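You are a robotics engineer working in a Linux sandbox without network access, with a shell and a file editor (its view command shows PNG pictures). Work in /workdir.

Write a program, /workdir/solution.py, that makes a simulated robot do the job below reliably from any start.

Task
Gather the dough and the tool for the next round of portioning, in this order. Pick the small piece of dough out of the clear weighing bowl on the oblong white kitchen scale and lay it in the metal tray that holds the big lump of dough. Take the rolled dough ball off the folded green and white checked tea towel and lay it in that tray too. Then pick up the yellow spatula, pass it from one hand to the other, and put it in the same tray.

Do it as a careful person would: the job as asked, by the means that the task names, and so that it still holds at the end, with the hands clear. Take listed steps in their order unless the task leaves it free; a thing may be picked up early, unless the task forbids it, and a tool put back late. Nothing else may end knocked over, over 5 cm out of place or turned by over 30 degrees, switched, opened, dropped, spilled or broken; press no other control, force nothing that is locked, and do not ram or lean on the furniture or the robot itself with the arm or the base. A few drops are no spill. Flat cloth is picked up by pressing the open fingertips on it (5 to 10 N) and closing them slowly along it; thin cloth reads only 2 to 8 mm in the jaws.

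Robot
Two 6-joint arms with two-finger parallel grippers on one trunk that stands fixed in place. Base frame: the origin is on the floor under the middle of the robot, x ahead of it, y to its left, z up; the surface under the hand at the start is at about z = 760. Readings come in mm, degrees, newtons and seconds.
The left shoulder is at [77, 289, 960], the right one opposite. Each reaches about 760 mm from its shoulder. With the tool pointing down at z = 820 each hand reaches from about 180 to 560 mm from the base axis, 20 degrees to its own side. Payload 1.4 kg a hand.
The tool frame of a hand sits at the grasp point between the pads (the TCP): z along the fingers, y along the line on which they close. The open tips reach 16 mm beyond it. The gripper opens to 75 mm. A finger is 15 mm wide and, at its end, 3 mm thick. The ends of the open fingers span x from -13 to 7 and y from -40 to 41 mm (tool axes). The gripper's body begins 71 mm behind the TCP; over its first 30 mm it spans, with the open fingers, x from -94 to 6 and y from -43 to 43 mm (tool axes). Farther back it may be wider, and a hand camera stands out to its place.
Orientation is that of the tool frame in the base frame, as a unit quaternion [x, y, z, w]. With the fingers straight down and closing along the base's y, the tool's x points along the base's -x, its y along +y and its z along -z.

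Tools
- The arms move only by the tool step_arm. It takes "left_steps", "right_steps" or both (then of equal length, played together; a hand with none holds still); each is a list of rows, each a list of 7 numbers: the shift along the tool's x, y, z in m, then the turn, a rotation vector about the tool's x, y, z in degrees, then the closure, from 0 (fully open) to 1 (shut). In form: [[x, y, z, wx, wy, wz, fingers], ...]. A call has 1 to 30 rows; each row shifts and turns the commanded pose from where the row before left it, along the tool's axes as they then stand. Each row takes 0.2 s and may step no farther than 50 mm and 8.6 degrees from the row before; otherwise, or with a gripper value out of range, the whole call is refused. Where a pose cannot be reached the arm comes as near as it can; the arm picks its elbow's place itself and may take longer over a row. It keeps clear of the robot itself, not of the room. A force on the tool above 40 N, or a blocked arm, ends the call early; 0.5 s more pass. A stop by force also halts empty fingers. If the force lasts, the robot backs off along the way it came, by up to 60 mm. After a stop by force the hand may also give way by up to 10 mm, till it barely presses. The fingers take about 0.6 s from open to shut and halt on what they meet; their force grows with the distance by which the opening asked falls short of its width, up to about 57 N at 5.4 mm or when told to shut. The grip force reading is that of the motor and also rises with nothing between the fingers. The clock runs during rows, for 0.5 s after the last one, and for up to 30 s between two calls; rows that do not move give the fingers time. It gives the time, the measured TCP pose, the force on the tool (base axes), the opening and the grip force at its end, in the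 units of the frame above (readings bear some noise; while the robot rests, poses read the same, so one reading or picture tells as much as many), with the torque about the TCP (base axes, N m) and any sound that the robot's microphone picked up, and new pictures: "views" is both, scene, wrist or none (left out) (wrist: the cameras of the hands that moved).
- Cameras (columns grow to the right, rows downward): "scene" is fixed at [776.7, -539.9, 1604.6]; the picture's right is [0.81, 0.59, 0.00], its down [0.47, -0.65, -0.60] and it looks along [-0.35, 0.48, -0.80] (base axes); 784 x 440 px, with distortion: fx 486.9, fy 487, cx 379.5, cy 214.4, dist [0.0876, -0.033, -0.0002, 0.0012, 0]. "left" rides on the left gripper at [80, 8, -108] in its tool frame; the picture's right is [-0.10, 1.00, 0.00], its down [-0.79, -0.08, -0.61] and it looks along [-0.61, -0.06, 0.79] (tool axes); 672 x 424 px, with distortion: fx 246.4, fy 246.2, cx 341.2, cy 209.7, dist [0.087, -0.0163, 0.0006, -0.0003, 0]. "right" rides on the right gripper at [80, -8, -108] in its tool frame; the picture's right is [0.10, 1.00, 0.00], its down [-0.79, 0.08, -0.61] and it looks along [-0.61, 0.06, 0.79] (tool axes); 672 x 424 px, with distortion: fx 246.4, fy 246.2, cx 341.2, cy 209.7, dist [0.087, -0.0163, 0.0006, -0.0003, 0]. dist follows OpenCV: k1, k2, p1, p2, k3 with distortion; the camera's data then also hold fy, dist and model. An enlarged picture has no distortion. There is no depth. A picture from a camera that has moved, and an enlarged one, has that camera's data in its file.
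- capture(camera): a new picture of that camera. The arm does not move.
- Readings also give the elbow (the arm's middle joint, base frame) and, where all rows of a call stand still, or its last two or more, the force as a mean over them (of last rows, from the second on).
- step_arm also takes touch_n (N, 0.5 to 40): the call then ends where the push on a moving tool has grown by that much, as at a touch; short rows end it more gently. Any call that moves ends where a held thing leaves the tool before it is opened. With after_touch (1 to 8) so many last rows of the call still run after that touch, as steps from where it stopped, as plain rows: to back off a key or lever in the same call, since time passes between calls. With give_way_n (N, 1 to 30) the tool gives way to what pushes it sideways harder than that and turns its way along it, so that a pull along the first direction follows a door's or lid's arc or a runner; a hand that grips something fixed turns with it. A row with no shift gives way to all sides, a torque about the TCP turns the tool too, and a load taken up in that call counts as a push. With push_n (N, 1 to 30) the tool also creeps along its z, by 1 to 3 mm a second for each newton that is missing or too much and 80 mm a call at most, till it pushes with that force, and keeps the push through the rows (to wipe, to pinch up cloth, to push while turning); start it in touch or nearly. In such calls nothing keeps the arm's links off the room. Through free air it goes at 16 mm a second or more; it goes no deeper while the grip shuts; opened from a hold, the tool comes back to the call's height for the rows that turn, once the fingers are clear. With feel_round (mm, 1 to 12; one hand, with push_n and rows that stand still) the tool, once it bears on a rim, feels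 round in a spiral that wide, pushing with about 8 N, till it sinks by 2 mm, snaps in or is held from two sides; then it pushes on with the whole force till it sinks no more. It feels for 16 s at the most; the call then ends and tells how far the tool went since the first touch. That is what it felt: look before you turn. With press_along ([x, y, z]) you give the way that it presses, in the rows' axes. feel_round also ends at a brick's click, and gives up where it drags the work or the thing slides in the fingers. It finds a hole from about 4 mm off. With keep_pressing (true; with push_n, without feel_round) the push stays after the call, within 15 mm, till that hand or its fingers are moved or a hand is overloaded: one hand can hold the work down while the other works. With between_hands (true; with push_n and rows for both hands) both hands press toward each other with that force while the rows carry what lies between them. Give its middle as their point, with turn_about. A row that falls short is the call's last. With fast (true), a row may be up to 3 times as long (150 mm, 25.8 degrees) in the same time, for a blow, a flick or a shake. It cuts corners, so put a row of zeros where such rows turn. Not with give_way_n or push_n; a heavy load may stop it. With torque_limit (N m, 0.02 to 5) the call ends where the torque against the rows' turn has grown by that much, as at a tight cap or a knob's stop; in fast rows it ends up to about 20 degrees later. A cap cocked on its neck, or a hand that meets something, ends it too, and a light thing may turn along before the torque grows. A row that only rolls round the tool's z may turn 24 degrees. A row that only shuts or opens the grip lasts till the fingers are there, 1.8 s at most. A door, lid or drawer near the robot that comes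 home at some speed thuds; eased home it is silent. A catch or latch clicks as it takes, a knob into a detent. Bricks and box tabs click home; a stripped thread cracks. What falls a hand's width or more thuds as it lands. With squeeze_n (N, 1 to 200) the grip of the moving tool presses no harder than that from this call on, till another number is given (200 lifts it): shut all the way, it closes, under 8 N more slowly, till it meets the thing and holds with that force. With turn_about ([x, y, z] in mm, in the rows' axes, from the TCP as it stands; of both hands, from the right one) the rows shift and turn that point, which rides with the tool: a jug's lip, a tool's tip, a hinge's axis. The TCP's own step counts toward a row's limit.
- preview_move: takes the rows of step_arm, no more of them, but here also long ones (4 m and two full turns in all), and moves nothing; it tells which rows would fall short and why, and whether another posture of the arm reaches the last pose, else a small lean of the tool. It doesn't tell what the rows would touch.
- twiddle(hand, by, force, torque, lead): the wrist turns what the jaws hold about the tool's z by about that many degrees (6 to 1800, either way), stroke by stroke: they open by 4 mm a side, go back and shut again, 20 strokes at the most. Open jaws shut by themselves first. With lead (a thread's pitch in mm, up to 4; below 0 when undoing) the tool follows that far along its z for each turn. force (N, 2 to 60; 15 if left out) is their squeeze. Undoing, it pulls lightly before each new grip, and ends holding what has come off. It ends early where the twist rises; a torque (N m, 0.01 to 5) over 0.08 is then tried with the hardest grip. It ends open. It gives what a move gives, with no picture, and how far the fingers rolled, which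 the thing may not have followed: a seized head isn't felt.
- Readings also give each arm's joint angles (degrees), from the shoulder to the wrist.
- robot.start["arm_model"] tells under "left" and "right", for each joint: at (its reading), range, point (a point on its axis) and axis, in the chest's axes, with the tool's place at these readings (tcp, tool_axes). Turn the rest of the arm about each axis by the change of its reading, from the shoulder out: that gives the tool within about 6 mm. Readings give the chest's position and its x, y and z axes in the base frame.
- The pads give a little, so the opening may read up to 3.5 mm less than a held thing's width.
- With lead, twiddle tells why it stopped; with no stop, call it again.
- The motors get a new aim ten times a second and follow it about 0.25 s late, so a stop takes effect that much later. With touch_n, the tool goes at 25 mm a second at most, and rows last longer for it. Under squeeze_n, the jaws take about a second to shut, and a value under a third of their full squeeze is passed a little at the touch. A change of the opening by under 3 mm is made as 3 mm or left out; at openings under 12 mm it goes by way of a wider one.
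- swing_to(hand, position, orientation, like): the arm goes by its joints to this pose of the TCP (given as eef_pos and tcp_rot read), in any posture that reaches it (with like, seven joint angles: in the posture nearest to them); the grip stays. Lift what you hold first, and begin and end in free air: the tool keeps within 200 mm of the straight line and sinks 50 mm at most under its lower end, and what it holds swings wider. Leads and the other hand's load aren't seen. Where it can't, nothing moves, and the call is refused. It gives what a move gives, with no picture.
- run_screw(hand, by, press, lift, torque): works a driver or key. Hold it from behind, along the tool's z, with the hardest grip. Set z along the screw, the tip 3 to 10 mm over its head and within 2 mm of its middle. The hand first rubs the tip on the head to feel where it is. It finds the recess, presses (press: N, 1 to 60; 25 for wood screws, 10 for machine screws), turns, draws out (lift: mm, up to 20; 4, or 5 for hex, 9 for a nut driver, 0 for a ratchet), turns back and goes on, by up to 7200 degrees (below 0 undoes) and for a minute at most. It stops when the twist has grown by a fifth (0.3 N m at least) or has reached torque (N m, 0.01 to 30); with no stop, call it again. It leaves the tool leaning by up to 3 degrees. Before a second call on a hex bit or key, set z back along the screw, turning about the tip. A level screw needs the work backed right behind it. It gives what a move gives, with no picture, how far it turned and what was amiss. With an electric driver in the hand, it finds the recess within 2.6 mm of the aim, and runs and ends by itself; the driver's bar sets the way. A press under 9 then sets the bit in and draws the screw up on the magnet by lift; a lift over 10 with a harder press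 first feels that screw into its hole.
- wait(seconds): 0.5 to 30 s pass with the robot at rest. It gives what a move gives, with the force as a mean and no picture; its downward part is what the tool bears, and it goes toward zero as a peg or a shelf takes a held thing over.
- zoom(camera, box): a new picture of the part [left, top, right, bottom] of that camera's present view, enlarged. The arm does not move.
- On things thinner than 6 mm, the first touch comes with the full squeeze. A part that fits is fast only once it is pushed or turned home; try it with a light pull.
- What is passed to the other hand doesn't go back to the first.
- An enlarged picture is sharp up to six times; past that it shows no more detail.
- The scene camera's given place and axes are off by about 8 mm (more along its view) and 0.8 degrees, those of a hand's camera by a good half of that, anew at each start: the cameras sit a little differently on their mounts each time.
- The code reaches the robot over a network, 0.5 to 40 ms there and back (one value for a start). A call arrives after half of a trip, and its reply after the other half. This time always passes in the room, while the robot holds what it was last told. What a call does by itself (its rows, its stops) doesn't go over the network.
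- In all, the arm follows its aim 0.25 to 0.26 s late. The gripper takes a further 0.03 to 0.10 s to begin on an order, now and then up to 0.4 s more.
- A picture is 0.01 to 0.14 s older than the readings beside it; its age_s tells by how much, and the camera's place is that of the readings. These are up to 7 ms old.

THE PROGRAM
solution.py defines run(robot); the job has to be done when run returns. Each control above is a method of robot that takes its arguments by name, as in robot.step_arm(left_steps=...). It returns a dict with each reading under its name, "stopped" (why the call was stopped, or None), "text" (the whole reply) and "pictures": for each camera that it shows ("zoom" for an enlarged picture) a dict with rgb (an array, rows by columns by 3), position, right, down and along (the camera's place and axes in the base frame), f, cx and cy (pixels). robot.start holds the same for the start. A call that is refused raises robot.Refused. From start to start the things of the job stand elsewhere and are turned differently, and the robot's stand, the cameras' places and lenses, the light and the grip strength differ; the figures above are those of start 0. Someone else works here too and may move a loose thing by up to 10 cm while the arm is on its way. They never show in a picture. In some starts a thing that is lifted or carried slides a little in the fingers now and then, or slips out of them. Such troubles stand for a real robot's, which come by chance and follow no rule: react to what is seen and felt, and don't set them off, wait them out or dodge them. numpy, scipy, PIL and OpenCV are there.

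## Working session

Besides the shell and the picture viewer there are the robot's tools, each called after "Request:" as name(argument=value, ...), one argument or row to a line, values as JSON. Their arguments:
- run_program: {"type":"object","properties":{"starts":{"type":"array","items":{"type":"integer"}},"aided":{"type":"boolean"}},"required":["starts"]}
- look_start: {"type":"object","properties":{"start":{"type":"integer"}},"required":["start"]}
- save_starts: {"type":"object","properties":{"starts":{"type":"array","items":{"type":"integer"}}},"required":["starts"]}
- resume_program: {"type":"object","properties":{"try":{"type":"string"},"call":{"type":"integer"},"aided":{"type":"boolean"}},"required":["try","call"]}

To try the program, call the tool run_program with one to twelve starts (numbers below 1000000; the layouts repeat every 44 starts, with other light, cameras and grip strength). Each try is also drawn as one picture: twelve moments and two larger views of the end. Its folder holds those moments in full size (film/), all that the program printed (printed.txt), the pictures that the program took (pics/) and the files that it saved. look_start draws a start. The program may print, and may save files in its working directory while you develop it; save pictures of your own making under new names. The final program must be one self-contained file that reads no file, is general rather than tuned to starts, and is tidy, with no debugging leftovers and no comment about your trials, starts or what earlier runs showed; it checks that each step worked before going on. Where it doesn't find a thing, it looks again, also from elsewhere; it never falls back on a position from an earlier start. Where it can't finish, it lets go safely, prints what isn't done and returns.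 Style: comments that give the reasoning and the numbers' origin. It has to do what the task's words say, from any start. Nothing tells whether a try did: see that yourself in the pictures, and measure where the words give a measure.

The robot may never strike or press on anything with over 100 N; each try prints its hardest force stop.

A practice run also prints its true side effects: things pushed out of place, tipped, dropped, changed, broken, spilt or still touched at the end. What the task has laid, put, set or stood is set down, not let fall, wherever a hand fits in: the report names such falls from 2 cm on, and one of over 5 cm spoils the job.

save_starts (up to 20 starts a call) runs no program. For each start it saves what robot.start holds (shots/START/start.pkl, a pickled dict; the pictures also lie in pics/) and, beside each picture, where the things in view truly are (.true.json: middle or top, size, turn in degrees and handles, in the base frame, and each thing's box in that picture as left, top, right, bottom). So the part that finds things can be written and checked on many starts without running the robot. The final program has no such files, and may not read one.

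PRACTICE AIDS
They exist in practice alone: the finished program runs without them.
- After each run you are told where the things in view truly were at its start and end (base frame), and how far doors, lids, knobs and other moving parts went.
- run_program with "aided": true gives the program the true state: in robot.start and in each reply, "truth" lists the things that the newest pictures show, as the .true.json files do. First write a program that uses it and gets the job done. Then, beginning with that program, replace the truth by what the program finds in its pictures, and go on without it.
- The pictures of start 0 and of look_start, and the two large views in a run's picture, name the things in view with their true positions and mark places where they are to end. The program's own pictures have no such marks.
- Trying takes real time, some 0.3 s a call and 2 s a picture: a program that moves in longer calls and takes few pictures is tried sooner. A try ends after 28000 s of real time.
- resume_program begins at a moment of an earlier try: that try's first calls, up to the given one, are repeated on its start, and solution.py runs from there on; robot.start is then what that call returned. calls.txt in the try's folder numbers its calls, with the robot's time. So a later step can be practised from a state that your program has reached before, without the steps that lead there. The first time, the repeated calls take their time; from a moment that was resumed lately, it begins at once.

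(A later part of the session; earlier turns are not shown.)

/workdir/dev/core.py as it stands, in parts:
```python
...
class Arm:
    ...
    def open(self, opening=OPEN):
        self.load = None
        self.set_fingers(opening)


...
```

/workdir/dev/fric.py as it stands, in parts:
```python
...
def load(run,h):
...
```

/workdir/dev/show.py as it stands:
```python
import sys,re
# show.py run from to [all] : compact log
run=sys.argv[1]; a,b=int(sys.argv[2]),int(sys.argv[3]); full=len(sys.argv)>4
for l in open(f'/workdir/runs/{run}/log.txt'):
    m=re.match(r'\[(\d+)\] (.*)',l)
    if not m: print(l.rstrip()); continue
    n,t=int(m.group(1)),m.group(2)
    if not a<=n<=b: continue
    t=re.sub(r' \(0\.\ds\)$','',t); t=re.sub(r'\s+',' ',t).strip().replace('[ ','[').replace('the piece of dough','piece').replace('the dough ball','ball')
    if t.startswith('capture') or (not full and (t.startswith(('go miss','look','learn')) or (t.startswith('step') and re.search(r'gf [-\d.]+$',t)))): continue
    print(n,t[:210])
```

```bash
cd /workdir; sed -n 331,600p src/i_job.py
```

```text
        if self.bowl.holds(self.place):
            self.bowl.inspect()
        self.inspect()
        if self.bowl.holds(self.place):
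            self.bring_near()
            self.bowl.touched = True
        cost, arm, pose, opening = self.best_plan()
        if cost > 30:
            raise Trouble("no hand can get at it")
        offset = pose[0] - self.place
        self.approach(arm, lambda: (self.place + offset, pose[1]), opening)
        arm.settle(arm.shifted((self.place + offset, pose[1])))
        arm.free_tips()
        self.origin, point = self.place, (self.place - arm.pose[0]) @ arm.pose[1] * [1, 0, 1]
        self.unmark()
        self.close_on(arm, self.chord(pose[1][:, 1]))
        self.hold(arm, point)
        # Beside the beam, the camera may only see it again once it is level with the beam's top.
        seen, gripped_at = self.follow_grip(), self.held_at
        arm.go(arm.above(arm.pose, 75 if off_beam(self.place) < 50 else 45), pace=10)
        self.check_grip()
        if seen and np.linalg.norm(self.held_at - gripped_at) > 3:     # it would slide on, and fall
            self.pinch(arm, self.dented_to - FINGER_STEP)

    def close_on(self, arm, chord):
        """Close the fingers to a width: told to shut, even with 1 N, they would flatten it.

        They come in steps, as a quick move dents it deeper than they end up. They aim for a dent
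        of 4.5 mm, plus 1.5 by which blur fattens it in pictures, and past any old dent. A piece
        held askew turns and gets narrower.
        """
        last = min(1.5 * self.radius + 0.25 * chord - 6, self.dented_to - FINGER_STEP)
        for width in np.arange(max(last, 13) + FINGER_STEP, chord + 4, 4.5)[::-1]:
            arm.set_fingers(width, squeeze_n=200)
        self.pinch(arm, max(last, 13))

    def pinch(self, arm, width):
        """Go to a width, and on until the fingers press. The least squeeze won't overshoot."""
        for target in np.arange(width, 9, -FINGER_STEP):
            self.dented_to = min(arm.set_fingers(target, squeeze_n=1), target)
            if arm.presses():
                break

    def follow_grip(self):
        """Whether the hand's camera shows it between the fingertips; notes where it has slid to."""
        self.place = placed(self.arm.pose, self.held_at[None])[0]
        view = self.bench.eyes.take(self.arm.hand, veil=self.veil())
        view.pose = self.bench.calibration.mounted(self.arm.hand)
        # Only a disc little larger than itself is looked at, since other dough may lie behind it.
        across = unit(np.cross(Y, self.held_at - view.pose[0]))
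        disc = np.vstack([np.outer(CIRCLE[:, 0], radius * across) + radius * CIRCLE * Y
                          for radius in 17 * np.sqrt(np.linspace(0.05, 0.95, 10))])
        for _ in range(2):
            dough = view.sample(view.dough, self.held_at + disc)
            if dough.mean() > 0.3:
                self.held_at = self.held_at + dough @ disc / dough.sum() * [1, 0, 1]
        return view.sample(view.dough, self.held_at + 5 * CIRCLE).mean() > 0.6

    def note_release(self):
        self.place = placed(self.arm.pose, self.held_at[None])[0]
        self.place[2] = self.room.level(self.place) + DOUGH_MIDDLE

    def plan_place(self, tray):
        return plan_dough_place(self.arm, self.room, tray, self.held_at, self.keep_free)

    def set_down(self, pose):
        """What hangs on one finger is wiped off: pressed on by 8 mm, and left behind sideways."""
        if self.held_at[1]:
            arm, place = self.arm, placed(pose, self.held_at[None])[0]
            way = 30 * CIRCLE[free_space(self.room, place + 30 * CIRCLE, self.keep_free).argmax()]
            arm.go(arm.shifted(pose, -8 * Z), pace=8)
            pose = arm.shifted(pose, way - 8 * Z)
        super().set_down(pose)

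    def lay_down(self):
        self.put_in_tray()
        view = self.bench.eyes.look(self.arm.hand)
        if self.caught_on(view) or not self.spot(view):
            self.find()
        tray = self.bench.tray
        stock, own = tray.filled, np.linalg.norm(tray.cells() - self.place, axis=1) < 17
        self.room.restock(tray, stock | own & self.in_tray())
        if len(self.keep_free) and not len(self.spatula.bed()):
            self.room.restock(tray, stock)
            raise Trouble("it has come to lie in the spatula's way")

    def in_tray(self):
        return self.bench.tray.holds(self.place)


class Spatula(Thing):
    """The spatula, which goes from one hand to the other on its way."""
    SQUEEZE = 35.0                     # it is hard, and must not swing when held off its middle
    RELEASE = 24.0
    WIDTHS = (6, 16)                   # the handle's 11.6 mm, less the pads' give
    # The doubt in its pose when it lies, when it may lean on something, and when it is held.
    LYING, LEANING, HELD = (1, 1, 10, 15, 15, 2.5), (8, 8, 20, 30, 30, 12), (4, 8, 4, 7, 5, 6)

    def __init__(self, bench, pose):
        super().__init__(bench, "the spatula")
        self.lying, self.grip, self.passed = pose, None, False

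    @property
    def pose(self):
        return chained(self.arm.pose, undone(self.grip)) if self.held else self.lying

    @property
    def place(self):
        return self.pose[0]

    def spot(self, view, anywhere=False):
        pose = None if anywhere else follow_spatula(view, self.lying, self.LYING)
        pose = pose or find_spatula(view) or find_spatula(view, play=self.LEANING)
        self.lying = pose or self.lying
        return pose is not None

    def givings(self, givers):
        """The ways of taking it up, as (cost, arm, the other arm, grip); by the blade is better."""
        return [(cost + 0.025 * along, arm, self.bench.other(arm), grip)
                for arm in givers for along in (BY_BLADE, BY_RING) for yaw in (0, 180)
                for cost, grip in [plan_spatula_grip(arm, self.room, self.lying, along, yaw)]]

    def best_plan(self):
        """The arm that is to take it up, and its grip. Once passed, it stays with the taker."""
        beds = spatula_beds(self.room, self.bench.tray)
        if not self.passed:
            return plan_pass(self.room, beds, self.givings(self.bench.arms.values()))[:2]
        cost, grip = min([(cost + plan_spatula_place(arm, self.room, beds, grip)[0], grip)
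                          for cost, arm, _, grip in self.givings([self.arm]) if grip],
                         key=lambda plan: plan[0], default=(np.inf, None))
        if cost > 30:
            raise Trouble(f"it is out of the {self.arm.hand} hand's reach")
        return self.arm, grip

    def bed(self):
        """The points of the tray that it will need as things are; none if it can't get there."""
        beds = spatula_beds(self.room, self.bench.tray)
        try:
            giver, _, taking, _ = plan_pass(self.room, beds, self.givings(self.bench.arms.values()))
        except Trouble:
            return np.zeros((0, 3))
        pose = plan_spatula_place(self.bench.other(giver), self.room, beds, taking)[1]
        return placed(chained(pose, undone(taking)), SPATULA)

    def hold(self, arm, grip):
        self.arm, self.grip, arm.load = arm, grip, placed(undone(grip), SPATULA)

    def clamps(self, arm):
        """Shut the fingers, or keep them shut, and tell whether they stop on the handle."""
        return self.WIDTHS[0] < arm.set_fingers(0, squeeze_n=self.SQUEEZE) < self.WIDTHS[1]

    def follow_grip(self):
        """Whether it is still in the fingers; notes how it now sits there."""
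        if not self.clamps(self.arm):
            return False
        pose = follow_spatula(self.bench.eyes.take(self.arm.hand), self.pose, self.HELD)
        if pose is not None:
            self.hold(self.arm, chained(undone(pose), self.arm.pose))
        return True

    def note_release(self):
        self.lying = chained(self.arm.pose, undone(self.grip))

    def draw_out(self, arms):
        """Press on what sticks out from under the beam, and drag it toward the most open table."""
        cost, press, arm = min(((*plan_spatula_press(arm, self.room, self.lying), arm)
                                for arm in arms), key=lambda plan: plan[0])
        if cost > 12:
            raise Trouble("it lies too far under the beam")
        self.approach(arm, lambda: chained(self.lying, press), 0)
        pose = chained(self.lying, press)
        # 4 mm too deep press with about 10 N, and the soft arm then trails by 30 mm of the way.
        way = 90 * CIRCLE[self.room.space(pose[0] + 90 * CIRCLE).argmax()]
        arm.go(arm.shifted(pose, -4 * Z), pace=8)
        arm.go(arm.shifted(pose, way - 4 * Z), pace=8)
        arm.go(arm.shifted(arm.pose, 40 * Z), pace=8)

    def pick_up(self):
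        self.find()
        arms = [self.arm] if self.passed else self.bench.arms.values()
        for _ in range(3):
            if (off_beam(placed(self.lying, SPATULA)).min() < 20
                    and min(giving[0] for giving in self.givings(arms)) > 8):
                self.draw_out(arms)
                self.find()
        arm, grip = self.best_plan()
        self.approach(arm, lambda: chained(self.lying, grip), HANDLE_OPENING)
        # The tips are aimed 2 mm into the table, which the soft arm turns into a light touch.
        arm.go(chained(self.lying, raised(grip, -2)), pace=6)
        if not self.clamps(arm):
            raise Trouble(f"the {arm.hand} fingers missed the handle")
        self.hold(arm, grip)
        # An end that lies under the beam has 20 mm of headroom, so it is drawn out low.
        points = placed(self.lying, SPATULA)
        under = BEAM_FRONT + 12 - points[abs(points[:, 1]) < BEAM_END + 12, 0].min(initial=1e3)
        if under > 0:
            arm.go(arm.shifted(arm.pose, 8 * Z), pace=8)
            arm.go(arm.shifted(arm.pose, under * X), pace=10)
        arm.go(arm.shifted(arm.pose, 35 * Z), pace=10)
        self.check_grip()

    def hand_over(self):
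        bench, giver, taker = self.bench, self.arm, self.bench.other(self.arm)
        _, _, taking, meeting = plan_pass(self.room, spatula_beds(self.room, bench.tray),
                                          [(0.0, giver, taker, self.grip)])
        bench.move(giver, chained(meeting, self.grip))
        self.check_grip()
        taker.open(HANDLE_OPENING)
        travel(taker, self.room, chained(self.pose, backed(taking, STANDOFF)))
        # Only the taker's own camera tells where the handle is from that hand's point of view.
        pose = self.pose
        for distance in (28, 16):
            pose = follow_spatula(bench.eyes.take(taker.hand), pose, self.HELD)
            if pose is None:
                raise Trouble(f"the {taker.hand} hand doesn't see it")
            taker.settle(chained(pose, backed(taking, distance)), within=3)
        taker.settle(chained(pose, taking))
        if not self.clamps(taker):
            raise Trouble(f"the {taker.hand} fingers missed the handle")
        giver.open(HANDLE_OPENING)
        self.hold(taker, chained(undone(pose), taker.pose))
        self.passed = True
        giver.go(backed(giver.pose, STANDOFF), pace=15)
        bench.park(giver)
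        self.check_grip()

    def plan_place(self, tray):
        return plan_spatula_place(self.arm, self.room, spatula_beds(self.room, tray), self.grip)

    def lay_down(self):
        if not self.passed:
            self.hand_over()
        self.put_in_tray()
        self.find()

    def in_tray(self):
        return self.passed and self.bench.tray.holds(placed(self.lying, SPATULA)).all()


def find_things(bench):
    """The bowl, and the piece, the ball and the spatula, from a survey of the table."""
    bench.survey()
    lie, place = bench.search("the bowl with the piece of dough", bench.find_bowl)
    bowl = Bowl(bench, lie)
    spatula = Spatula(bench, bench.search("the spatula", lambda views: next(
        filter(None, map(find_spatula, views)), None)))
    piece = Dough(bench, "the piece of dough", place, bowl, spatula)
    ball = Dough(bench, "the dough ball", bench.search("the ball", bench.find_ball), bowl, spatula)
    piece.rivals, ball.rivals = [ball], [piece]
    return bowl, (piece, ball, spatula)


def run(robot):
    bench, bowl, things = Bench(robot), None, ()
    try:
        bowl, things = find_things(bench)
        for thing in things:
            thing.deliver()
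    except (Trouble, robot.Refused) as trouble:
        left = ", ".join(thing.name for thing in things if not thing.done) or "everything"
        print(f"Stopped: {trouble}. Still to be put in the tray: {left}.")
    for step in [bench.withdraw] + ([bowl.put_back, bench.withdraw] if bowl else []):
        try:
            step()
        except (Trouble, robot.Refused) as trouble:
            print(f"Not tidied up: {trouble}.")
```

```bash
cd /workdir; dev/s.sh 055_start288 54 70 | cut -c1-260; cat dev/s.sh; sed -n 1,80p dev/wrap.py
```

```text
55 follow_grip True [6.4 0. 12.4] err [7. 2.1 -2.1]
58 follow_grip True [5.8 0. 12.1] err [4.3 1.4 1.8]
60 step r 20 rows -> [618.1 -336. 890.2] F [-14.2 1.8 -7.8] w 12.9 gf 0.1 stopped in row 3 (right hand): the force on the tool passed its limit at 40 N (the readings are from after the stop)
60 withdraw
62 follow_grip True [5.3 0. 11.7] err [16.7 -0.1 9.2]
64 step r 28 rows -> [609.3 -304.1 962.3] F [-2.6 1.3 -1.4] w 12.9 gf 0.4 stopped in row 10 (right hand): the force on the tool passed its limit at 40 N (the readings are from after the stop
64 withdraw
66 follow_grip True [5.1 0. 11.6] err [15.2 0.8 10.2]
67 travel right [522.2 -182.4 828.6] tilt 0 q [10. 53. 62. 60. 2. -55.] miss [8. -0.9 11.8]
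70 follow_grip True [5.3 0. 11.7] err [1.3 3.7 -0.5]
#!/bin/bash
python /workdir/dev/show.py $1 $2 $3 $4 | grep -v "(moved)\|plan_dough_place\|grip inf\|223. -\?463\|tray scene" | cut -c1-${W:-190}


# ======== development only: logging and recording ========
import pickle as _pk, time as _tm, traceback as _tb, functools as _ft
np.set_printoptions(precision=1, suppress=True, linewidth=200)
_LOG = open("log.txt", "w")
_N = [0]
_TRUTH = {}
_REC = []
def _log(*a):
    print(f"[{_N[0]}]", *a, file=_LOG, flush=True)
def _note(r):
    for t in r.get("truth") or []:
        if "centre" not in t: continue
        c = np.array(t["centre"], float); n = t["name"]
        if n in ("dough piece", "dough ball"):
            _TRUTH.setdefault("dough", {})[tuple(c.round())] = _N[0]
        else:
            _TRUTH[n] = t
class _Robot:
    def __init__(s, robot):
        s._r, s.start, s.Refused = robot, robot.start, robot.Refused
        _note(robot.start); _REC.append(("start", {}, robot.start))
    def __getattr__(s, name):
        f = getattr(s._r, name)
        def call(**k):
            r = f(**k); _N[0] += 1; _note(r); _REC.append((name, k, r))
            if name == "step_arm":
                h = "left" if "left_steps" in k else "right"
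                _log("   step", h[0], len(k[h + "_steps"]), "rows ->", np.array(r[h + "_eef_pos"]), "F", np.array(r[h + "_force"]), "w", r[h + "_gripper_width"], "gf", r[h + "_grasp_force"],
                     r["stopped"] or "", *[f"{q}: {v}" for q, v in r.items() if "reach" in q or "sound" in q or "short" in q or "heard" in q])
            elif name == "capture":
                _log("   capture", k["camera"])
            return r
        return call
def _near(p):
    d = _TRUTH.get("dough")
    if not d: return ""
    last = max(d.values()); c = np.array([k for k, v in d.items() if v == last])
    return "err %s" % (p - c[np.linalg.norm(c - p, axis=1).argmin()])
def _sp(pose):
    t = _TRUTH.get("spatula")
    s = "%s yaw %.1f x.z %.2f y.z %.2f" % (pose[0], atan2(-pose[1][1, 0], -pose[1][0, 0]), pose[1][2, 0], pose[1][2, 1])
    return s + (" err %s true yaw %s" % (pose[0] - t["centre"], t.get("yaw")) if t else "")
def _wrap(owner, name, after):
    f = getattr(owner, name) if not isinstance(owner, dict) else owner[name]
    @_ft.wraps(f)
    def g(*a, **k):
        t = _tm.process_time(); r = f(*a, **k)
        try: _log(name, after(r, *a, **k), "(%.1fs)" % (_tm.process_time() - t))
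        except Exception as e: _log(name, "log error", repr(e))
        return r
    if isinstance(owner, dict): owner[name] = g
    else: setattr(owner, name, g)
def _desc(arm, pose):
    return "" if pose is None else "%s %s tilt %.0f q %s" % (arm.hand, pose[0], 90 - steepness(pose[1][:, 2]), arm.calibration.joints_for(arm.hand, pose).round())
_G = globals()
_wrap(Eyes, "learn", lambda r, s, v: (v.camera, len(v.spots), len(v.paired), len(s.calibration.marks), [round(float(s.calibration.doubt(h)), 2) for h in SIDE]))
_wrap(Eyes, "look", lambda v, s, c, *a: (c, len(v.spots), len(v.paired)))
def _bowl():
    return [(t["name"], t["centre"], t.get("yaw")) for n, t in _TRUTH.items() if n != "dough" and "bowl" in n and "weigh" in n]
_wrap(Rim, "fit", lambda r, s, v, i, reach: "%s %s reach %s -> %s %.2f %s" % ("tray" if s is TRAY else "bowl", v[0].camera, reach, r[0], r[1], _bowl() if s is BOWL else ""))
_wrap(_G, "plan_stroke", lambda r, arm, room, goal: "%s from %s to %s goal %s" % (_desc(arm, chained(level_pose(room.bowl, 0), r[0])), room.bowl, r[2][-1], goal))
_wrap(_G, "plan_bowl_turn", lambda r, *a: "%.1f %s" % r)
_wrap(Dough, "spot", lambda r, s, v, **k: "%s %s %s mark %s used %s %s %s" % (s.name, v.camera, bool(r), s.mark, s.mark in v.paired, s.place, _near(s.place)) + (" size %.1f slim %.2f" % (v.paired[s.mark].size(s.place[2]), v.paired[s.mark].slimness) if s.mark in v.paired else ""))
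_wrap(Spatula, "spot", lambda r, s, v, **k: "%s %s %s" % (v.camera, r, _sp(s.lying)))
_wrap(_G, "follow_spatula", lambda r, v, g, p: "%s " % v.camera + ("None" if r is None else "%s change %s %s" % (_sp(r), chained(undone(g), r)[0], Rotation.from_matrix(g[1].T @ r[1]).as_rotvec(degrees=True))))
_wrap(Arm, "settle", lambda r, s, p, **k: "%s miss %s rot %s" % (s.hand, s.pose[0] - p[0], Rotation.from_matrix(s.pose[1] @ p[1].T).as_rotvec(degrees=True)))
_wrap(Arm, "go", lambda r, s, p, *a, **k: "      miss %s" % (s.pose[0] - p[0]))
_wrap(Dough, "follow_grip", lambda r, s: "%s %s %s" % (r, s.held_at, _near(placed(s.arm.pose, s.held_at[None])[0])))
_wrap(Spatula, "follow_grip", lambda r, s: "%s grip %s %s" % (r, s.grip[0], s.grip[1][:, 2] * 57))
_wrap(_G, "travel", lambda r, arm, room, goal: "%s miss %s" % (_desc(arm, goal), arm.pose[0] - goal[0]))
_wrap(_G, "plan_dough_grip", lambda r, arm, room, m, ra, ax, mo=None: "%.1f (moved)" % r[0] if mo else "%.1f %s radius %.1f focus %s" % (r[0], _desc(arm, r[1]), ra, ax) + (" crowd %.1f open %.0f" % (room.crowding(arm, r[1], r[2]), r[2]) if r[1] else ""))
_wrap(_G, "plan_dough_place", lambda r, arm, room, t, h, k: "%.1f %s held %s" % (r[0], _desc(arm, r[1]), h))
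_wrap(_G, "plan_pass", lambda r, *a: "%s give %s take %s meet %s" % (r[0].hand, r[1][0], r[2][0], r[3][0]))
_wrap(Thing, "deliver", lambda r, s: s.name + " done")
_wrap(Arm, "presses", lambda r, s: "%s %s" % (r, s.opening))
_wrap(Bench, "withdraw", lambda r, s: "")
_run = run
def run(robot):
```

```bash
cd /workdir; cat src/h_bench.py; python - <<'E'
import pickle,numpy as np
np.set_printoptions(precision=1,suppress=True,linewidth=200)
rec=pickle.load(open('runs/055_start288/rec.pkl','rb'))
for i in range(56,69):
    n,k,r=rec[i]
    print(i,n,{a:(b if 'steps' not in a else len(b)) for a,b in k.items()}, r.get('right_joint angles'), r.get('right_eef_pos'), r.get('right_force'))
    if i in (59,60,63,64):
        print(np.array(k['right_steps'])[:12]*[1000,1000,1000,1,1,1,1]); print(r['text'][:600])
E
```

```text
# ---------------------------------------------------------------- getting to know the table

# Level, tilts, lean and roll of the looks that calibrate a hand. They differ in every wrist joint,
# and keep the tips 60 mm above the bowl, the tallest thing within reach.
STANCES = [(TABLE + 210, (0, 10), 0, [0]), (TABLE + 180, (20, 30), 15, [45]),
           (TABLE + 180, (10, 20, 30), -15, [-45]), (TABLE + 240, (20, 30, 40), 0, [0]),
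           (TABLE + 180, (0, 10, 20), 0, [80]), (TABLE + 180, (0, 10, 20), 0, [-80])]


class Bench:
    """The arms, the cameras and what is known about the table."""

    def __init__(self, robot):
        self.calibration = Calibration(robot.start)
        self.arms = {hand: Arm(robot, self.calibration, hand) for hand in SIDE}
        self.eyes = Eyes(robot, self.calibration, self.arms)
        self.room, self.tray = Room(), None
        self.first = {name: self.eyes.take(name, picture)
                      for name, picture in robot.start["pictures"].items()}
        self.views = []                # those of the survey

    def other(self, arm):
        return self.arms[OTHER[arm.hand]]

    @staticmethod
    def parking(arm):
        """Out to the side and up: clear of the other arm's way and of the scene camera's view."""
        place = arm_base(arm.hand) + [163, 163 * SIDE[arm.hand], 60]
        return place, pointing(arm.hand, place)

    def parked(self, arm):
        return arm.miss(self.parking(arm)) < 40

    def park(self, *arms):
        for arm in arms:
            if not self.parked(arm):
                travel(arm, self.room, self.parking(arm))
                if arm.load is None and arm.closure:
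                    arm.open()

    def move(self, arm, pose):
        self.park(self.other(arm))
        travel(arm, self.room, pose)

    def withdraw(self):
        """After a mishap, draw the empty hands out of whatever they are near."""
        for arm in self.arms.values():
            if arm.load is None and not self.parked(arm):
                arm.open(max(arm.opening, HANDLE_OPENING))
                arm.go(backed(arm.pose, 25), pace=10)
                self.park(arm)

    def overview(self):
        self.park(*self.arms.values())
        return self.eyes.look("scene")

    def look_at(self, arm, place, radius, height=165, veil=None):
        """A view from above of a place, and as far as possible of a circle round it."""
        points = place + np.vstack([radius * CIRCLE, 30 * CIRCLE, 15 * CIRCLE])
        tilts = range(0, 51, 10)
        self.move(arm, plan_look(arm, self.first[arm.hand], points, TABLE + height, tilts))
        return self.eyes.look(arm.hand, veil)

    def look_round(self, near=None):
        """Views from one place after another, for as long as they are asked for."""
        yield self.overview()
        sweep = [(arm, arm_base(arm.hand) * [1, 1, 0] + [out * cos(a), out * sin(a), TABLE])
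                 for arm in self.arms.values() for out in (330, 560) for a in (-60, -20, 20, 60)]
        if near is not None:
            sweep.sort(key=lambda stop: np.linalg.norm(stop[1] - near))
            sweep = [(sweep[0][0], near)] + sweep[:5]
        for arm, place in sweep:
            yield self.look_at(arm, place, 130)

    def calibrate(self):
        """Let each hand look at the landmarks until its errors are known."""
        self.park(*self.arms.values())
        self.views.append(self.eyes.take("scene"))
        self.eyes.learn(self.views[0])
        if len(self.calibration.marks) < 5:
            raise Trouble("the scene camera shows neither the towel nor the dough balls")
        # Balls that merge in the scene's picture are worth a look too. The hand that is nearer
        # goes first, and finds more landmarks for the other.
        dough = [spot.at(TRAY_FLOOR) for spot in self.views[0].spots if spot.kind == "dough"]
        for hand in sorted(SIDE, reverse=bool(self.calibration.marks[:, 1].mean() < 0)):
            arm, views, fresh = self.arms[hand], [], [self.first[hand]]
            for stance in STANCES:
                sights = np.vstack([self.calibration.marks, *dough])
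                self.move(arm, plan_look(arm, self.first[hand], sights, *stance))
                fresh.append(self.eyes.take(hand))
                if not views and len(fresh) < 4:
                    continue
                if not views:
                    self.eyes.find_fingertips(fresh)
                for view in sorted(fresh, key=lambda v: -sum(spot.whole for spot in v.spots)):
                    self.eyes.learn(view)
                views, fresh = views + fresh, []
                if sum(len(view.paired) >= 5 for view in views) >= 3:
                    break
            if self.calibration.doubt(hand) > 2.5:
                raise Trouble(f"the {hand} hand's camera recognises nothing on the table")
            self.views += views
        self.eyes.refreshed(self.views)

    def search(self, what, find):
        """What find(views) makes of the survey's views, with more of them if it needs more."""
        more = self.look_round()
        while (found := find(self.views)) is None:
            self.views.append(next(more, None))
            if self.views[-1] is None:
                raise Trouble(f"{what} is nowhere to be seen")
        return found

    def survey(self):
        self.calibrate()
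        self.tray = self.search("the tray with the lump of dough", find_work_tray)
        self.room.trays = [self.tray]
        marks, kinds = self.calibration.marks, np.array(self.calibration.kinds)
        balls = marks[(kinds == "dough") & (marks[:, 2] < TOWEL + 5) & ~self.tray.holds(marks)]
        if len(balls) > 3:
            self.room.trays += filter(None, [find_tray(self.views, np.median(balls, 0))])
        self.room.checks = marks[kinds == "check"]
        self.room.redraw()

    def loose_dough(self, view):
        """The bits of dough within reach that are no part of a tray's stock, as (blob, middle)."""
        for blob in view.spots:
            if blob.kind != "dough":
                continue
            middle, bowl = blob.at(BOWL_FLOOR + DOUGH_MIDDLE), self.room.bowl
            reach = min(np.linalg.norm((middle - arm_base(hand))[:2]) for hand in SIDE)
            if bowl is None or BOWL.share(*own_plane(bowl, middle)) > 0.8:
                middle = blob.at((TOWEL if on_towel(blob) else TRAY_FLOOR) + DOUGH_MIDDLE)
            # A ball's radius is 13 mm, a piece's 11 to 16. The bowl's rim may hide half of it,
            # and a grip may spread it.
            if reach < 740 and 7 < blob.size(middle[2]) < 27 and not any(
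                    tray.stocked(middle) for tray in self.room.trays):
                yield blob, middle

    def bowl_round(self, view, place):
        """The lie of a bowl round a place, and its rim's score if it stands clear of the trays."""
        lie, score = BOWL.fit([view], place, 85)
        return lie, score * all(TRAY.share(*own_plane(tray.lie, lie)) > 1.3
                                for tray in self.room.trays)

    def find_bowl(self, views):
        """The bowl's lie, and the place of the piece that lies alone in it."""
        for view in views:
            found = []
            for blob, middle in self.loose_dough(view):
                place = blob.at(BOWL_FLOOR + DOUGH_MIDDLE)
                if (steepness(unit(place - view.pose[0])) > 20 and not on_towel(blob)
                        and not in_company(blob) and not self.tray.holds(middle)):
                    found.append((*self.bowl_round(view, place), place))
            lie, score, place = max(found, key=lambda f: f[1], default=(None, 0, None))
            if score > 0.3:            # the clear rim scores from 0.33 to 0.73
                return lie, place
        return None

    def find_ball(self, views):
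        return next((middle for view in views for blob, middle in self.loose_dough(view)
                     if on_towel(blob)), None)

    def tray_has_moved(self, views):
        """Check the work tray's lie, and follow it if its rim shows clearly better elsewhere."""
        stayed = TRAY.fit(views, self.tray.lie, 4)[1]
        lie, score = TRAY.follow(views, self.tray.lie, 110)
        if score < max(0.35, 1.5 * stayed):
            return False
        self.tray.lie = lie
        self.room.redraw()
        return True


def find_tray(views, inside):
    """The tray round a point. A true rim scores over 0.5, chance edges under 0.4."""
    for view in views:
        lie, score = TRAY.fit([view], inside, 125)
        if score > 0.42:
            return Tray(lie, views)
    return None


def find_work_tray(views):
    """The tray round the lump, the only dough that covers a disc of 20 mm radius in all views."""
    x, y = np.meshgrid(np.arange(50.0, 900, 3), np.arange(-800.0, 800, 3))
    points = np.stack([x, y, 0 * x + TRAY_FLOOR + 15], -1)
    shown = np.array([view.shows(points) for view in views])
    dough = np.array([view.sample(ndimage.binary_closing(view.dough, iterations=2), points)
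                      for view in views]) * shown
    radii = 3 * ndimage.distance_transform_edt((dough.sum(0) > 0.75 * shown.sum(0))
                                               & (shown.sum(0) >= 2))
    return find_tray(views, points[radii == radii.max()][0]) if radii.max() > 20 else None
56 step_arm {'right_steps': 12} [-7.4, 57.3, 0.0, 46.3, 47.6, 67.9, -39.8] [639.2, -339.1, 877.6] [7.4, -1.8, -1.0]
57 wait {'seconds': 0.5} [-7.4, 57.3, 0.0, 46.4, 47.6, 67.9, -39.8] [639.2, -339.1, 877.7] [7.7, -1.4, -0.2]
58 capture {'camera': 'right'} None None None
59 step_arm {'right_steps': 10} [-7.6, 60.2, 0.0, 28.4, 61.9, 67.8, -39.8] [640.6, -340.1, 932.1] [-13.8, 2.4, -3.3]
[[-2.2 -1.1 -1.9  0.2 -0.1 -0.1  0.8]
 [-1.1  0.  -1.8 -0.1  0.1  0.   0.8]
 [ 5.4  1.8  4.9 -0.9  1.   0.5  0.8]
 [-4.2 -0.2 -6.4 -0.1  0.1  0.1  0.8]
 [-5.9 -0.5 -8.6 -0.   0.   0.   0.8]
 [-5.3 -0.5 -7.7 -0.   0.   0.   0.8]
 [-3.8 -0.3 -5.5 -0.   0.   0.   0.8]
 [-1.8 -0.1 -2.7 -0.   0.   0.   0.8]
 [-0.3 -0.  -0.5 -0.   0.   0.   0.8]
 [ 0.   0.   0.   0.   0.   0.   0.8]]
time: 114.4
left_eef_pos: [229.1, 457.1, 1019.0]
left_tcp_rot: [-0.387, 0.922, -0.021, 0.016]
left_force: [0.0, 1.0, 1.0]
left_ft_torque: [0.02, 0.0, -0.03]
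left_gripper_width: 74.9
left_grasp_force: 0.1
left_joint angles: [-45.1, 0.4, 0.0, 95.3, 83.6, 87.1, 0.6]
left_elbow: [74.9, 314.8, 1224.1]
right_eef_pos: [640.6, -340.1, 932.1]
right_tcp_rot: [-0.311, 0.898, 0.07, 0.303]
right_force: [-13.8, 2.4, -3.3]
right_ft_torque: [-0.03, -0.06, -0.01]
right_gripper_width: 12.9
right_grasp_force: 0.4
right_joint angles: [-7.6, 60.2, 0.0, 28.4, 61.9, 67.8, -39.8]
right_elbow: [306.9, -333.1, 1091.0]

60 step_arm {'right_steps': 20} [-7.4, 62.9, 0.0, 30.7, 65.2, 68.2, -39.6] [618.1, -336.0, 890.2] [-14.2, 1.8, -7.8]
[[ -4.5  -0.2  -3.1   0.7  -0.2   0.1   0.8]
 [ -0.3   1.8   0.2  -0.1   0.2   0.5   0.8]
 [ -0.6   4.4   0.5  -0.2   0.6   1.2   0.8]
 [ -0.9   7.6   0.9  -0.2   1.    2.1   0.8]
 [ -0.3  11.3   1.1  -0.3   1.5   3.    0.8]
 [ -8.3  14.7 -12.4   0.6   0.5   3.3   0.8]
 [  2.6  17.2   1.4  -0.    2.4   4.6   0.8]
 [  4.5  18.5   1.4   0.3   2.7   5.    0.8]
 [  6.5  18.7   1.3   0.7   2.8   5.3   0.8]
 [  8.3  17.8   1.1   1.1   2.7   5.3   0.8]
 [  9.5  16.    0.8   1.5   2.5   5.1   0.8]
 [ 10.4  13.4   2.1   1.7   2.3   4.7   0.8]]
time: 115.3
left_eef_pos: [229.2, 457.1, 1019.0]
left_tcp_rot: [-0.387, 0.922, -0.02, 0.016]
left_force: [-0.1, 0.0, 0.8]
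left_ft_torque: [0.0, 0.0, 0.01]
left_gripper_width: 74.9
left_grasp_force: 0.2
left_joint angles: [-45.0, 0.4, 0.0, 95.3, 83.6, 87.1, 0.5]
left_elbow: [74.9, 314.8, 1224.1]
right_eef_pos: [618.1, -336.0, 890.2]
right_tcp_rot: [-0.301, 0.918, 0.098, 0.24]
right_force: [-14.2, 1.8, -7.8]
right_ft_torque: [-0.02, 0.12, -0.03]
right_gripper_width: 12.9
right_grasp_force: 0.1
right_joint angles: [-7.4, 62.9, 0.0, 30.7, 65.2, 68.2, -39.6]
right_elbow: [313.0, -333.0, 1080.1]
rig
61 wait {'seconds': 0.5} [-7.4, 62.8, 0.0, 31.2, 64.8, 68.2, -39.6] [618.0, -336.2, 888.0] [-20.2, 2.4, -10.3]
62 capture {'camera': 'right'} None None None
63 step_arm {'right_steps': 8} [-7.5, 55.3, 0.0, 28.9, 64.0, 67.7, -39.9] [631.5, -337.7, 974.4] [0.2, 0.8, 1.2]
[[ -3.1   0.4  -6.1   0.3  -0.5  -0.2   0.8]
 [ -0.4   0.4  -3.1  -0.   -0.2   0.    0.8]
 [ -4.    0.3  -7.1   0.4  -0.5  -0.3   0.8]
 [ -9.3  -1.7 -11.8   1.   -1.3  -0.7   0.8]
 [ -4.2   0.1  -7.1   0.4  -0.5  -0.3   0.8]
 [ -2.3   0.   -3.8   0.2  -0.3  -0.1   0.8]
 [ -0.5   0.   -0.7   0.   -0.1  -0.    0.8]
 [  0.    0.    0.    0.    0.    0.    0.8]]
time: 118.7
left_eef_pos: [229.2, 457.1, 1019.0]
left_tcp_rot: [-0.387, 0.922, -0.021, 0.016]
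left_force: [0.0, 0.3, 0.0]
left_ft_torque: [0.0, -0.03, -0.03]
left_gripper_width: 74.9
left_grasp_force: 0.1
left_joint angles: [-45.0, 0.4, 0.0, 95.3, 83.6, 87.1, 0.5]
left_elbow: [74.9, 314.8, 1224.1]
right_eef_pos: [631.5, -337.7, 974.4]
right_tcp_rot: [-0.314, 0.891, 0.062, 0.321]
right_force: [0.2, 0.8, 1.2]
right_ft_torque: [-0.03, -0.1, 0.01]
right_gripper_width: 12.9
right_grasp_force: 0.5
right_joint angles: [-7.5, 55.3, 0.0, 28.9, 64.0, 67.7, -39.9]
right_elbow: [295.1, -330.9, 1110.2]
rig
64 step_arm {'right_steps': 28} [-4.2, 55.6, 0.0, 29.0, 68.3, 71.5, -23.5] [609.3, -304.1, 962.3] [-2.6, 1.3, -1.4]
[[-25.5  -6.8 -23.    3.2  -3.7  -2.    0.8]
 [ -1.4   1.   -0.1   0.1   0.    0.1   0.8]
 [ -0.1   1.6   0.5  -0.1   0.2   0.7   0.8]
 [ -0.1   2.9   0.8  -0.1   0.4   1.3   0.8]
 [ -0.1   4.4   1.2  -0.2   0.7   1.9   0.8]
 [  0.7   6.4   1.5  -0.2   0.9   2.6   0.8]
 [  1.6   8.3   1.8  -0.2   1.2   3.3   0.8]
 [  2.5   9.6   2.3  -0.1   1.4   4.    0.8]
 [  3.5  10.6   2.7   0.    1.7   4.6   0.8]
 [  4.6  11.3   2.9   0.2   1.9   5.1   0.8]
 [  5.7  11.5   3.1   0.5   2.    5.5   0.8]
 [  6.7  11.3   3.3   0.8   2.    5.7   0.8]]
time: 121.2
left_eef_pos: [229.3, 457.0, 1019.0]
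left_tcp_rot: [-0.386, 0.922, -0.021, 0.016]
left_force: [0.0, 0.0, 0.3]
left_ft_torque: [0.01, -0.03, -0.06]
left_gripper_width: 74.9
left_grasp_force: 0.0
left_joint angles: [-45.0, 0.4, 0.0, 95.3, 83.6, 87.1, 0.5]
left_elbow: [74.9, 314.8, 1224.1]
right_eef_pos: [609.3, -304.1, 962.3]
right_tcp_rot: [-0.198, 0.94, 0.096, 0.262]
right_force: [-2.6, 1.3, -1.4]
right_ft_torque: [-0.01, 0.02, -0.01]
right_gripper_width: 12.9
right_grasp_force: 0.4
right_joint angles: [-4.2, 55.6, 0.0, 29.0, 68.3, 71.5, -23.5]
right_elbow: [296.9, -317.0, 1109.0]

65 wait {'seconds': 0.5} [-4.2, 56.1, 0.0, 28.3, 68.2, 71.5, -23.5] [611.6, -304.6, 961.3] [13.2, -1.2, 3.4]
66 capture {'camera': 'right'} None None None
67 step_arm {'right_steps': 24} [9.5, 51.6, 0.0, 61.4, 58.9, 88.8, 54.7] [531.4, -181.1, 843.1] [4.8, 0.3, 0.7]
68 capture {'camera': 'scene'} None None None
```

```bash
cd /workdir; python - <<'E'
import pickle,numpy as np,glob,re
np.set_printoptions(precision=1,suppress=True,linewidth=200)
rows=[]
for d in sorted(glob.glob('runs/049*')+glob.glob('runs/054*')+glob.glob('runs/055*')):
    try: rec=pickle.load(open(d+'/rec.pkl','rb'))
    except Exception as e: print(d,e); continue
    log=open(d+'/log.txt').read().splitlines()
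    out=[]
    for i,(n,k,r) in enumerate(rec):
        if n!='step_arm': continue
        h='left' if 'left_steps' in k else 'right'
        e=r[h+'_joint angles'][3]; F=np.linalg.norm(r[h+'_force'])
        rows.append((e,F))
        if e<34:
            tag=[l.split()[1] for l in log if re.match(r'\[(%d|%d|%d)\] (travel|settle)'%(i,i+1,i+2),l)][:1]
            out.append('%d:%.0f/%.0fN%s'%(i,e,F,tag[0][0] if tag else ''))
    if out: print(d[5:],' '.join(out))
rows=np.array(rows)
for a,b in [(20,28),(28,31),(31,35),(35,40),(40,50),(50,70),(70,170)]:
    m=(rows[:,0]>=a)&(rows[:,0]<b); print(a,b,m.sum(),np.percentile(rows[m,1],[50,90,100]) if m.any() else '')
E
```

```text
049_start264 32:33/4N 35:26/2N 38:32/8Ns 39:29/1Ns 40:33/1Ns 41:34/4N 42:33/1N 43:33/3N 51:30/4Nt 52:32/3Nt
049_start265 51:32/10Nt
049_start266 50:30/8Nt 51:31/5Nt 152:33/9N 153:33/6Nt
049_start267 25:31/7Nt 50:31/7Nt 51:29/13Nt
049_start268 67:30/1Nt 68:30/6Nt
049_start269 88:32/9Nt 97:30/7N 98:29/3N 150:32/8N 153:28/6N 154:28/15N 156:31/11N 157:29/1N 158:29/3N 161:27/8Nt
049_start270 25:33/7Nt 50:30/7Nt 51:34/4Nt 98:33/5N
049_start271 66:28/7Nt 67:27/3N 70:28/8N 73:28/2N 76:30/4Ns 77:32/8Ns 78:32/2N 79:32/1N 80:31/4N 87:32/8Nt 88:31/5Nt 93:34/7Ns 94:34/4N 119:33/5N 135:33/2Nt 139:32/4Nt 142:34/2Nt 155:33/1Nt 158:33/6Nt 180:31/2Nt 190:32/3Nt 193:33/3Nt 197:32/4Nt
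049_start272 41:34/9N 42:33/7N 52:26/4Nt 152:33/8Ns 154:32/8Ns 155:32/1N 156:28/8N 157:32/8N 158:33/9Nt
049_start273 56:30/7Nt 171:32/9Nt 172:32/7Nt
049_start274 46:27/1Nt 47:28/2N 50:32/8N 53:28/5N 56:33/2Ns 57:33/5Ns 58:34/8Ns 59:33/7N 60:33/2N 68:29/5Nt
049_start275 50:28/8Nt 51:29/4Nt
054_start276 60:27/6Nt 61:30/3Nt
054_start277 39:29/6Ns 40:32/6Ns 41:31/6Ns 42:32/4N 43:31/3N 44:31/14N 53:32/7N 54:27/6Nt 63:34/12N 64:33/8N
054_start278 25:33/3Nt 46:31/1Nt 47:32/4N 50:32/5N 53:29/3N 56:34/5Ns 57:28/3Ns 58:32/2Ns 59:33/4N 60:32/3N 61:33/4N 71:31/3Nt
054_start279 25:30/8Nt 50:32/8Nt 51:27/7Nt 63:33/8Nt 105:31/9N 106:31/8N 160:34/4N 161:31/2N 162:27/10N 163:29/2Nt
054_start280 23:32/1Nt 185:34/10N
054_start281 94:33/10Nt 95:26/5Nt
054_start282 28:31/3Nt 29:30/6N 32:34/5N 35:34/8N 38:28/3Ns 39:29/1Ns 40:30/5Ns 41:30/4N 42:30/4N 43:30/3N 44:30/6N 46:33/10Nt 64:30/7Ns 65:29/4Ns 66:31/3Ns 67:32/4N 68:31/2N 69:31/4N 77:29/2N 78:25/4Nt 133:33/5N 134:33/3N 191:30/7N 192:30/2Nt
054_start283 50:30/6Nt 51:25/3Nt
054_start284 52:27/8Nt 53:30/4Nt 65:31/8Nt 166:30/7Nt
054_start285 26:28/7Nt 74:32/7Nt
054_start286 51:32/9Nt 52:32/9Nt
054_start287 50:33/5Nt
055_start288 59:28/14N 60:31/16N 63:29/1N 64:29/3N
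055_start289 32:34/3N 61:31/13Ns 73:32/4Nt 178:34/9Nt 219:32/8Nt 220:31/4N 232:28/8N 234:29/6N 235:29/3N
055_start290 88:28/12Nt
055_start291 40:34/7Ns 42:31/2N 43:31/3N 51:31/2Nt 52:32/3Nt 64:32/3Nt
055_start292 25:32/1Nt 67:30/1Nt 162:33/6Nt 168:31/7Ns 169:30/4N 170:26/2N 171:30/2Nt 172:33/3Nt
055_start293 51:28/6Nt 153:33/9Nt 154:33/2Nt
055_start294 54:29/7Nt 55:32/8Nt
055_start295 53:32/14Nt 54:30/9Nt 62:34/9N 63:34/3N 66:28/8Nt
055_start296 32:32/9Ns 73:34/6N 76:34/9Ns 77:33/8N 79:32/7N 88:33/7Nt 155:30/9N 156:29/6N 157:29/3N 158:25/6N 159:30/1Nt 191:30/7N 192:28/3N 193:33/6N 194:25/5N 195:32/5N 196:32/5N 199:32/3Nt 247:34/9N 250:34/4N
055_start297 49:30/4Nt 50:28/4Nt
055_start298 23:30/11Nt 29:24/7Nt 135:32/5N 138:24/5N 139:24/11N 140:32/8N 141:31/7N 142:26/4N 143:25/3N 146:32/3Nt
055_start299 43:33/3Nt 87:32/12Nt 90:29/14Nt 91:29/11N 94:28/9N 97:30/9N 100:32/6N 101:33/10Ns 102:33/8Ns 103:32/10Ns 104:33/12N 105:32/10N 106:31/1N 113:32/3Nt 114:29/11Nt
20 28 28 [ 5.4  8.6 11.2]
28 31 81 [ 4.9 10.6 16.3]
31 35 163 [ 5.9  9.6 14.9]
35 40 230 [ 5.4  9.2 14.5]
40 50 653 [ 5.2  8.7 15.3]
50 70 603 [ 3.8  7.7 14.4]
70 170 2011 [ 3.   5.3 17.8]
```

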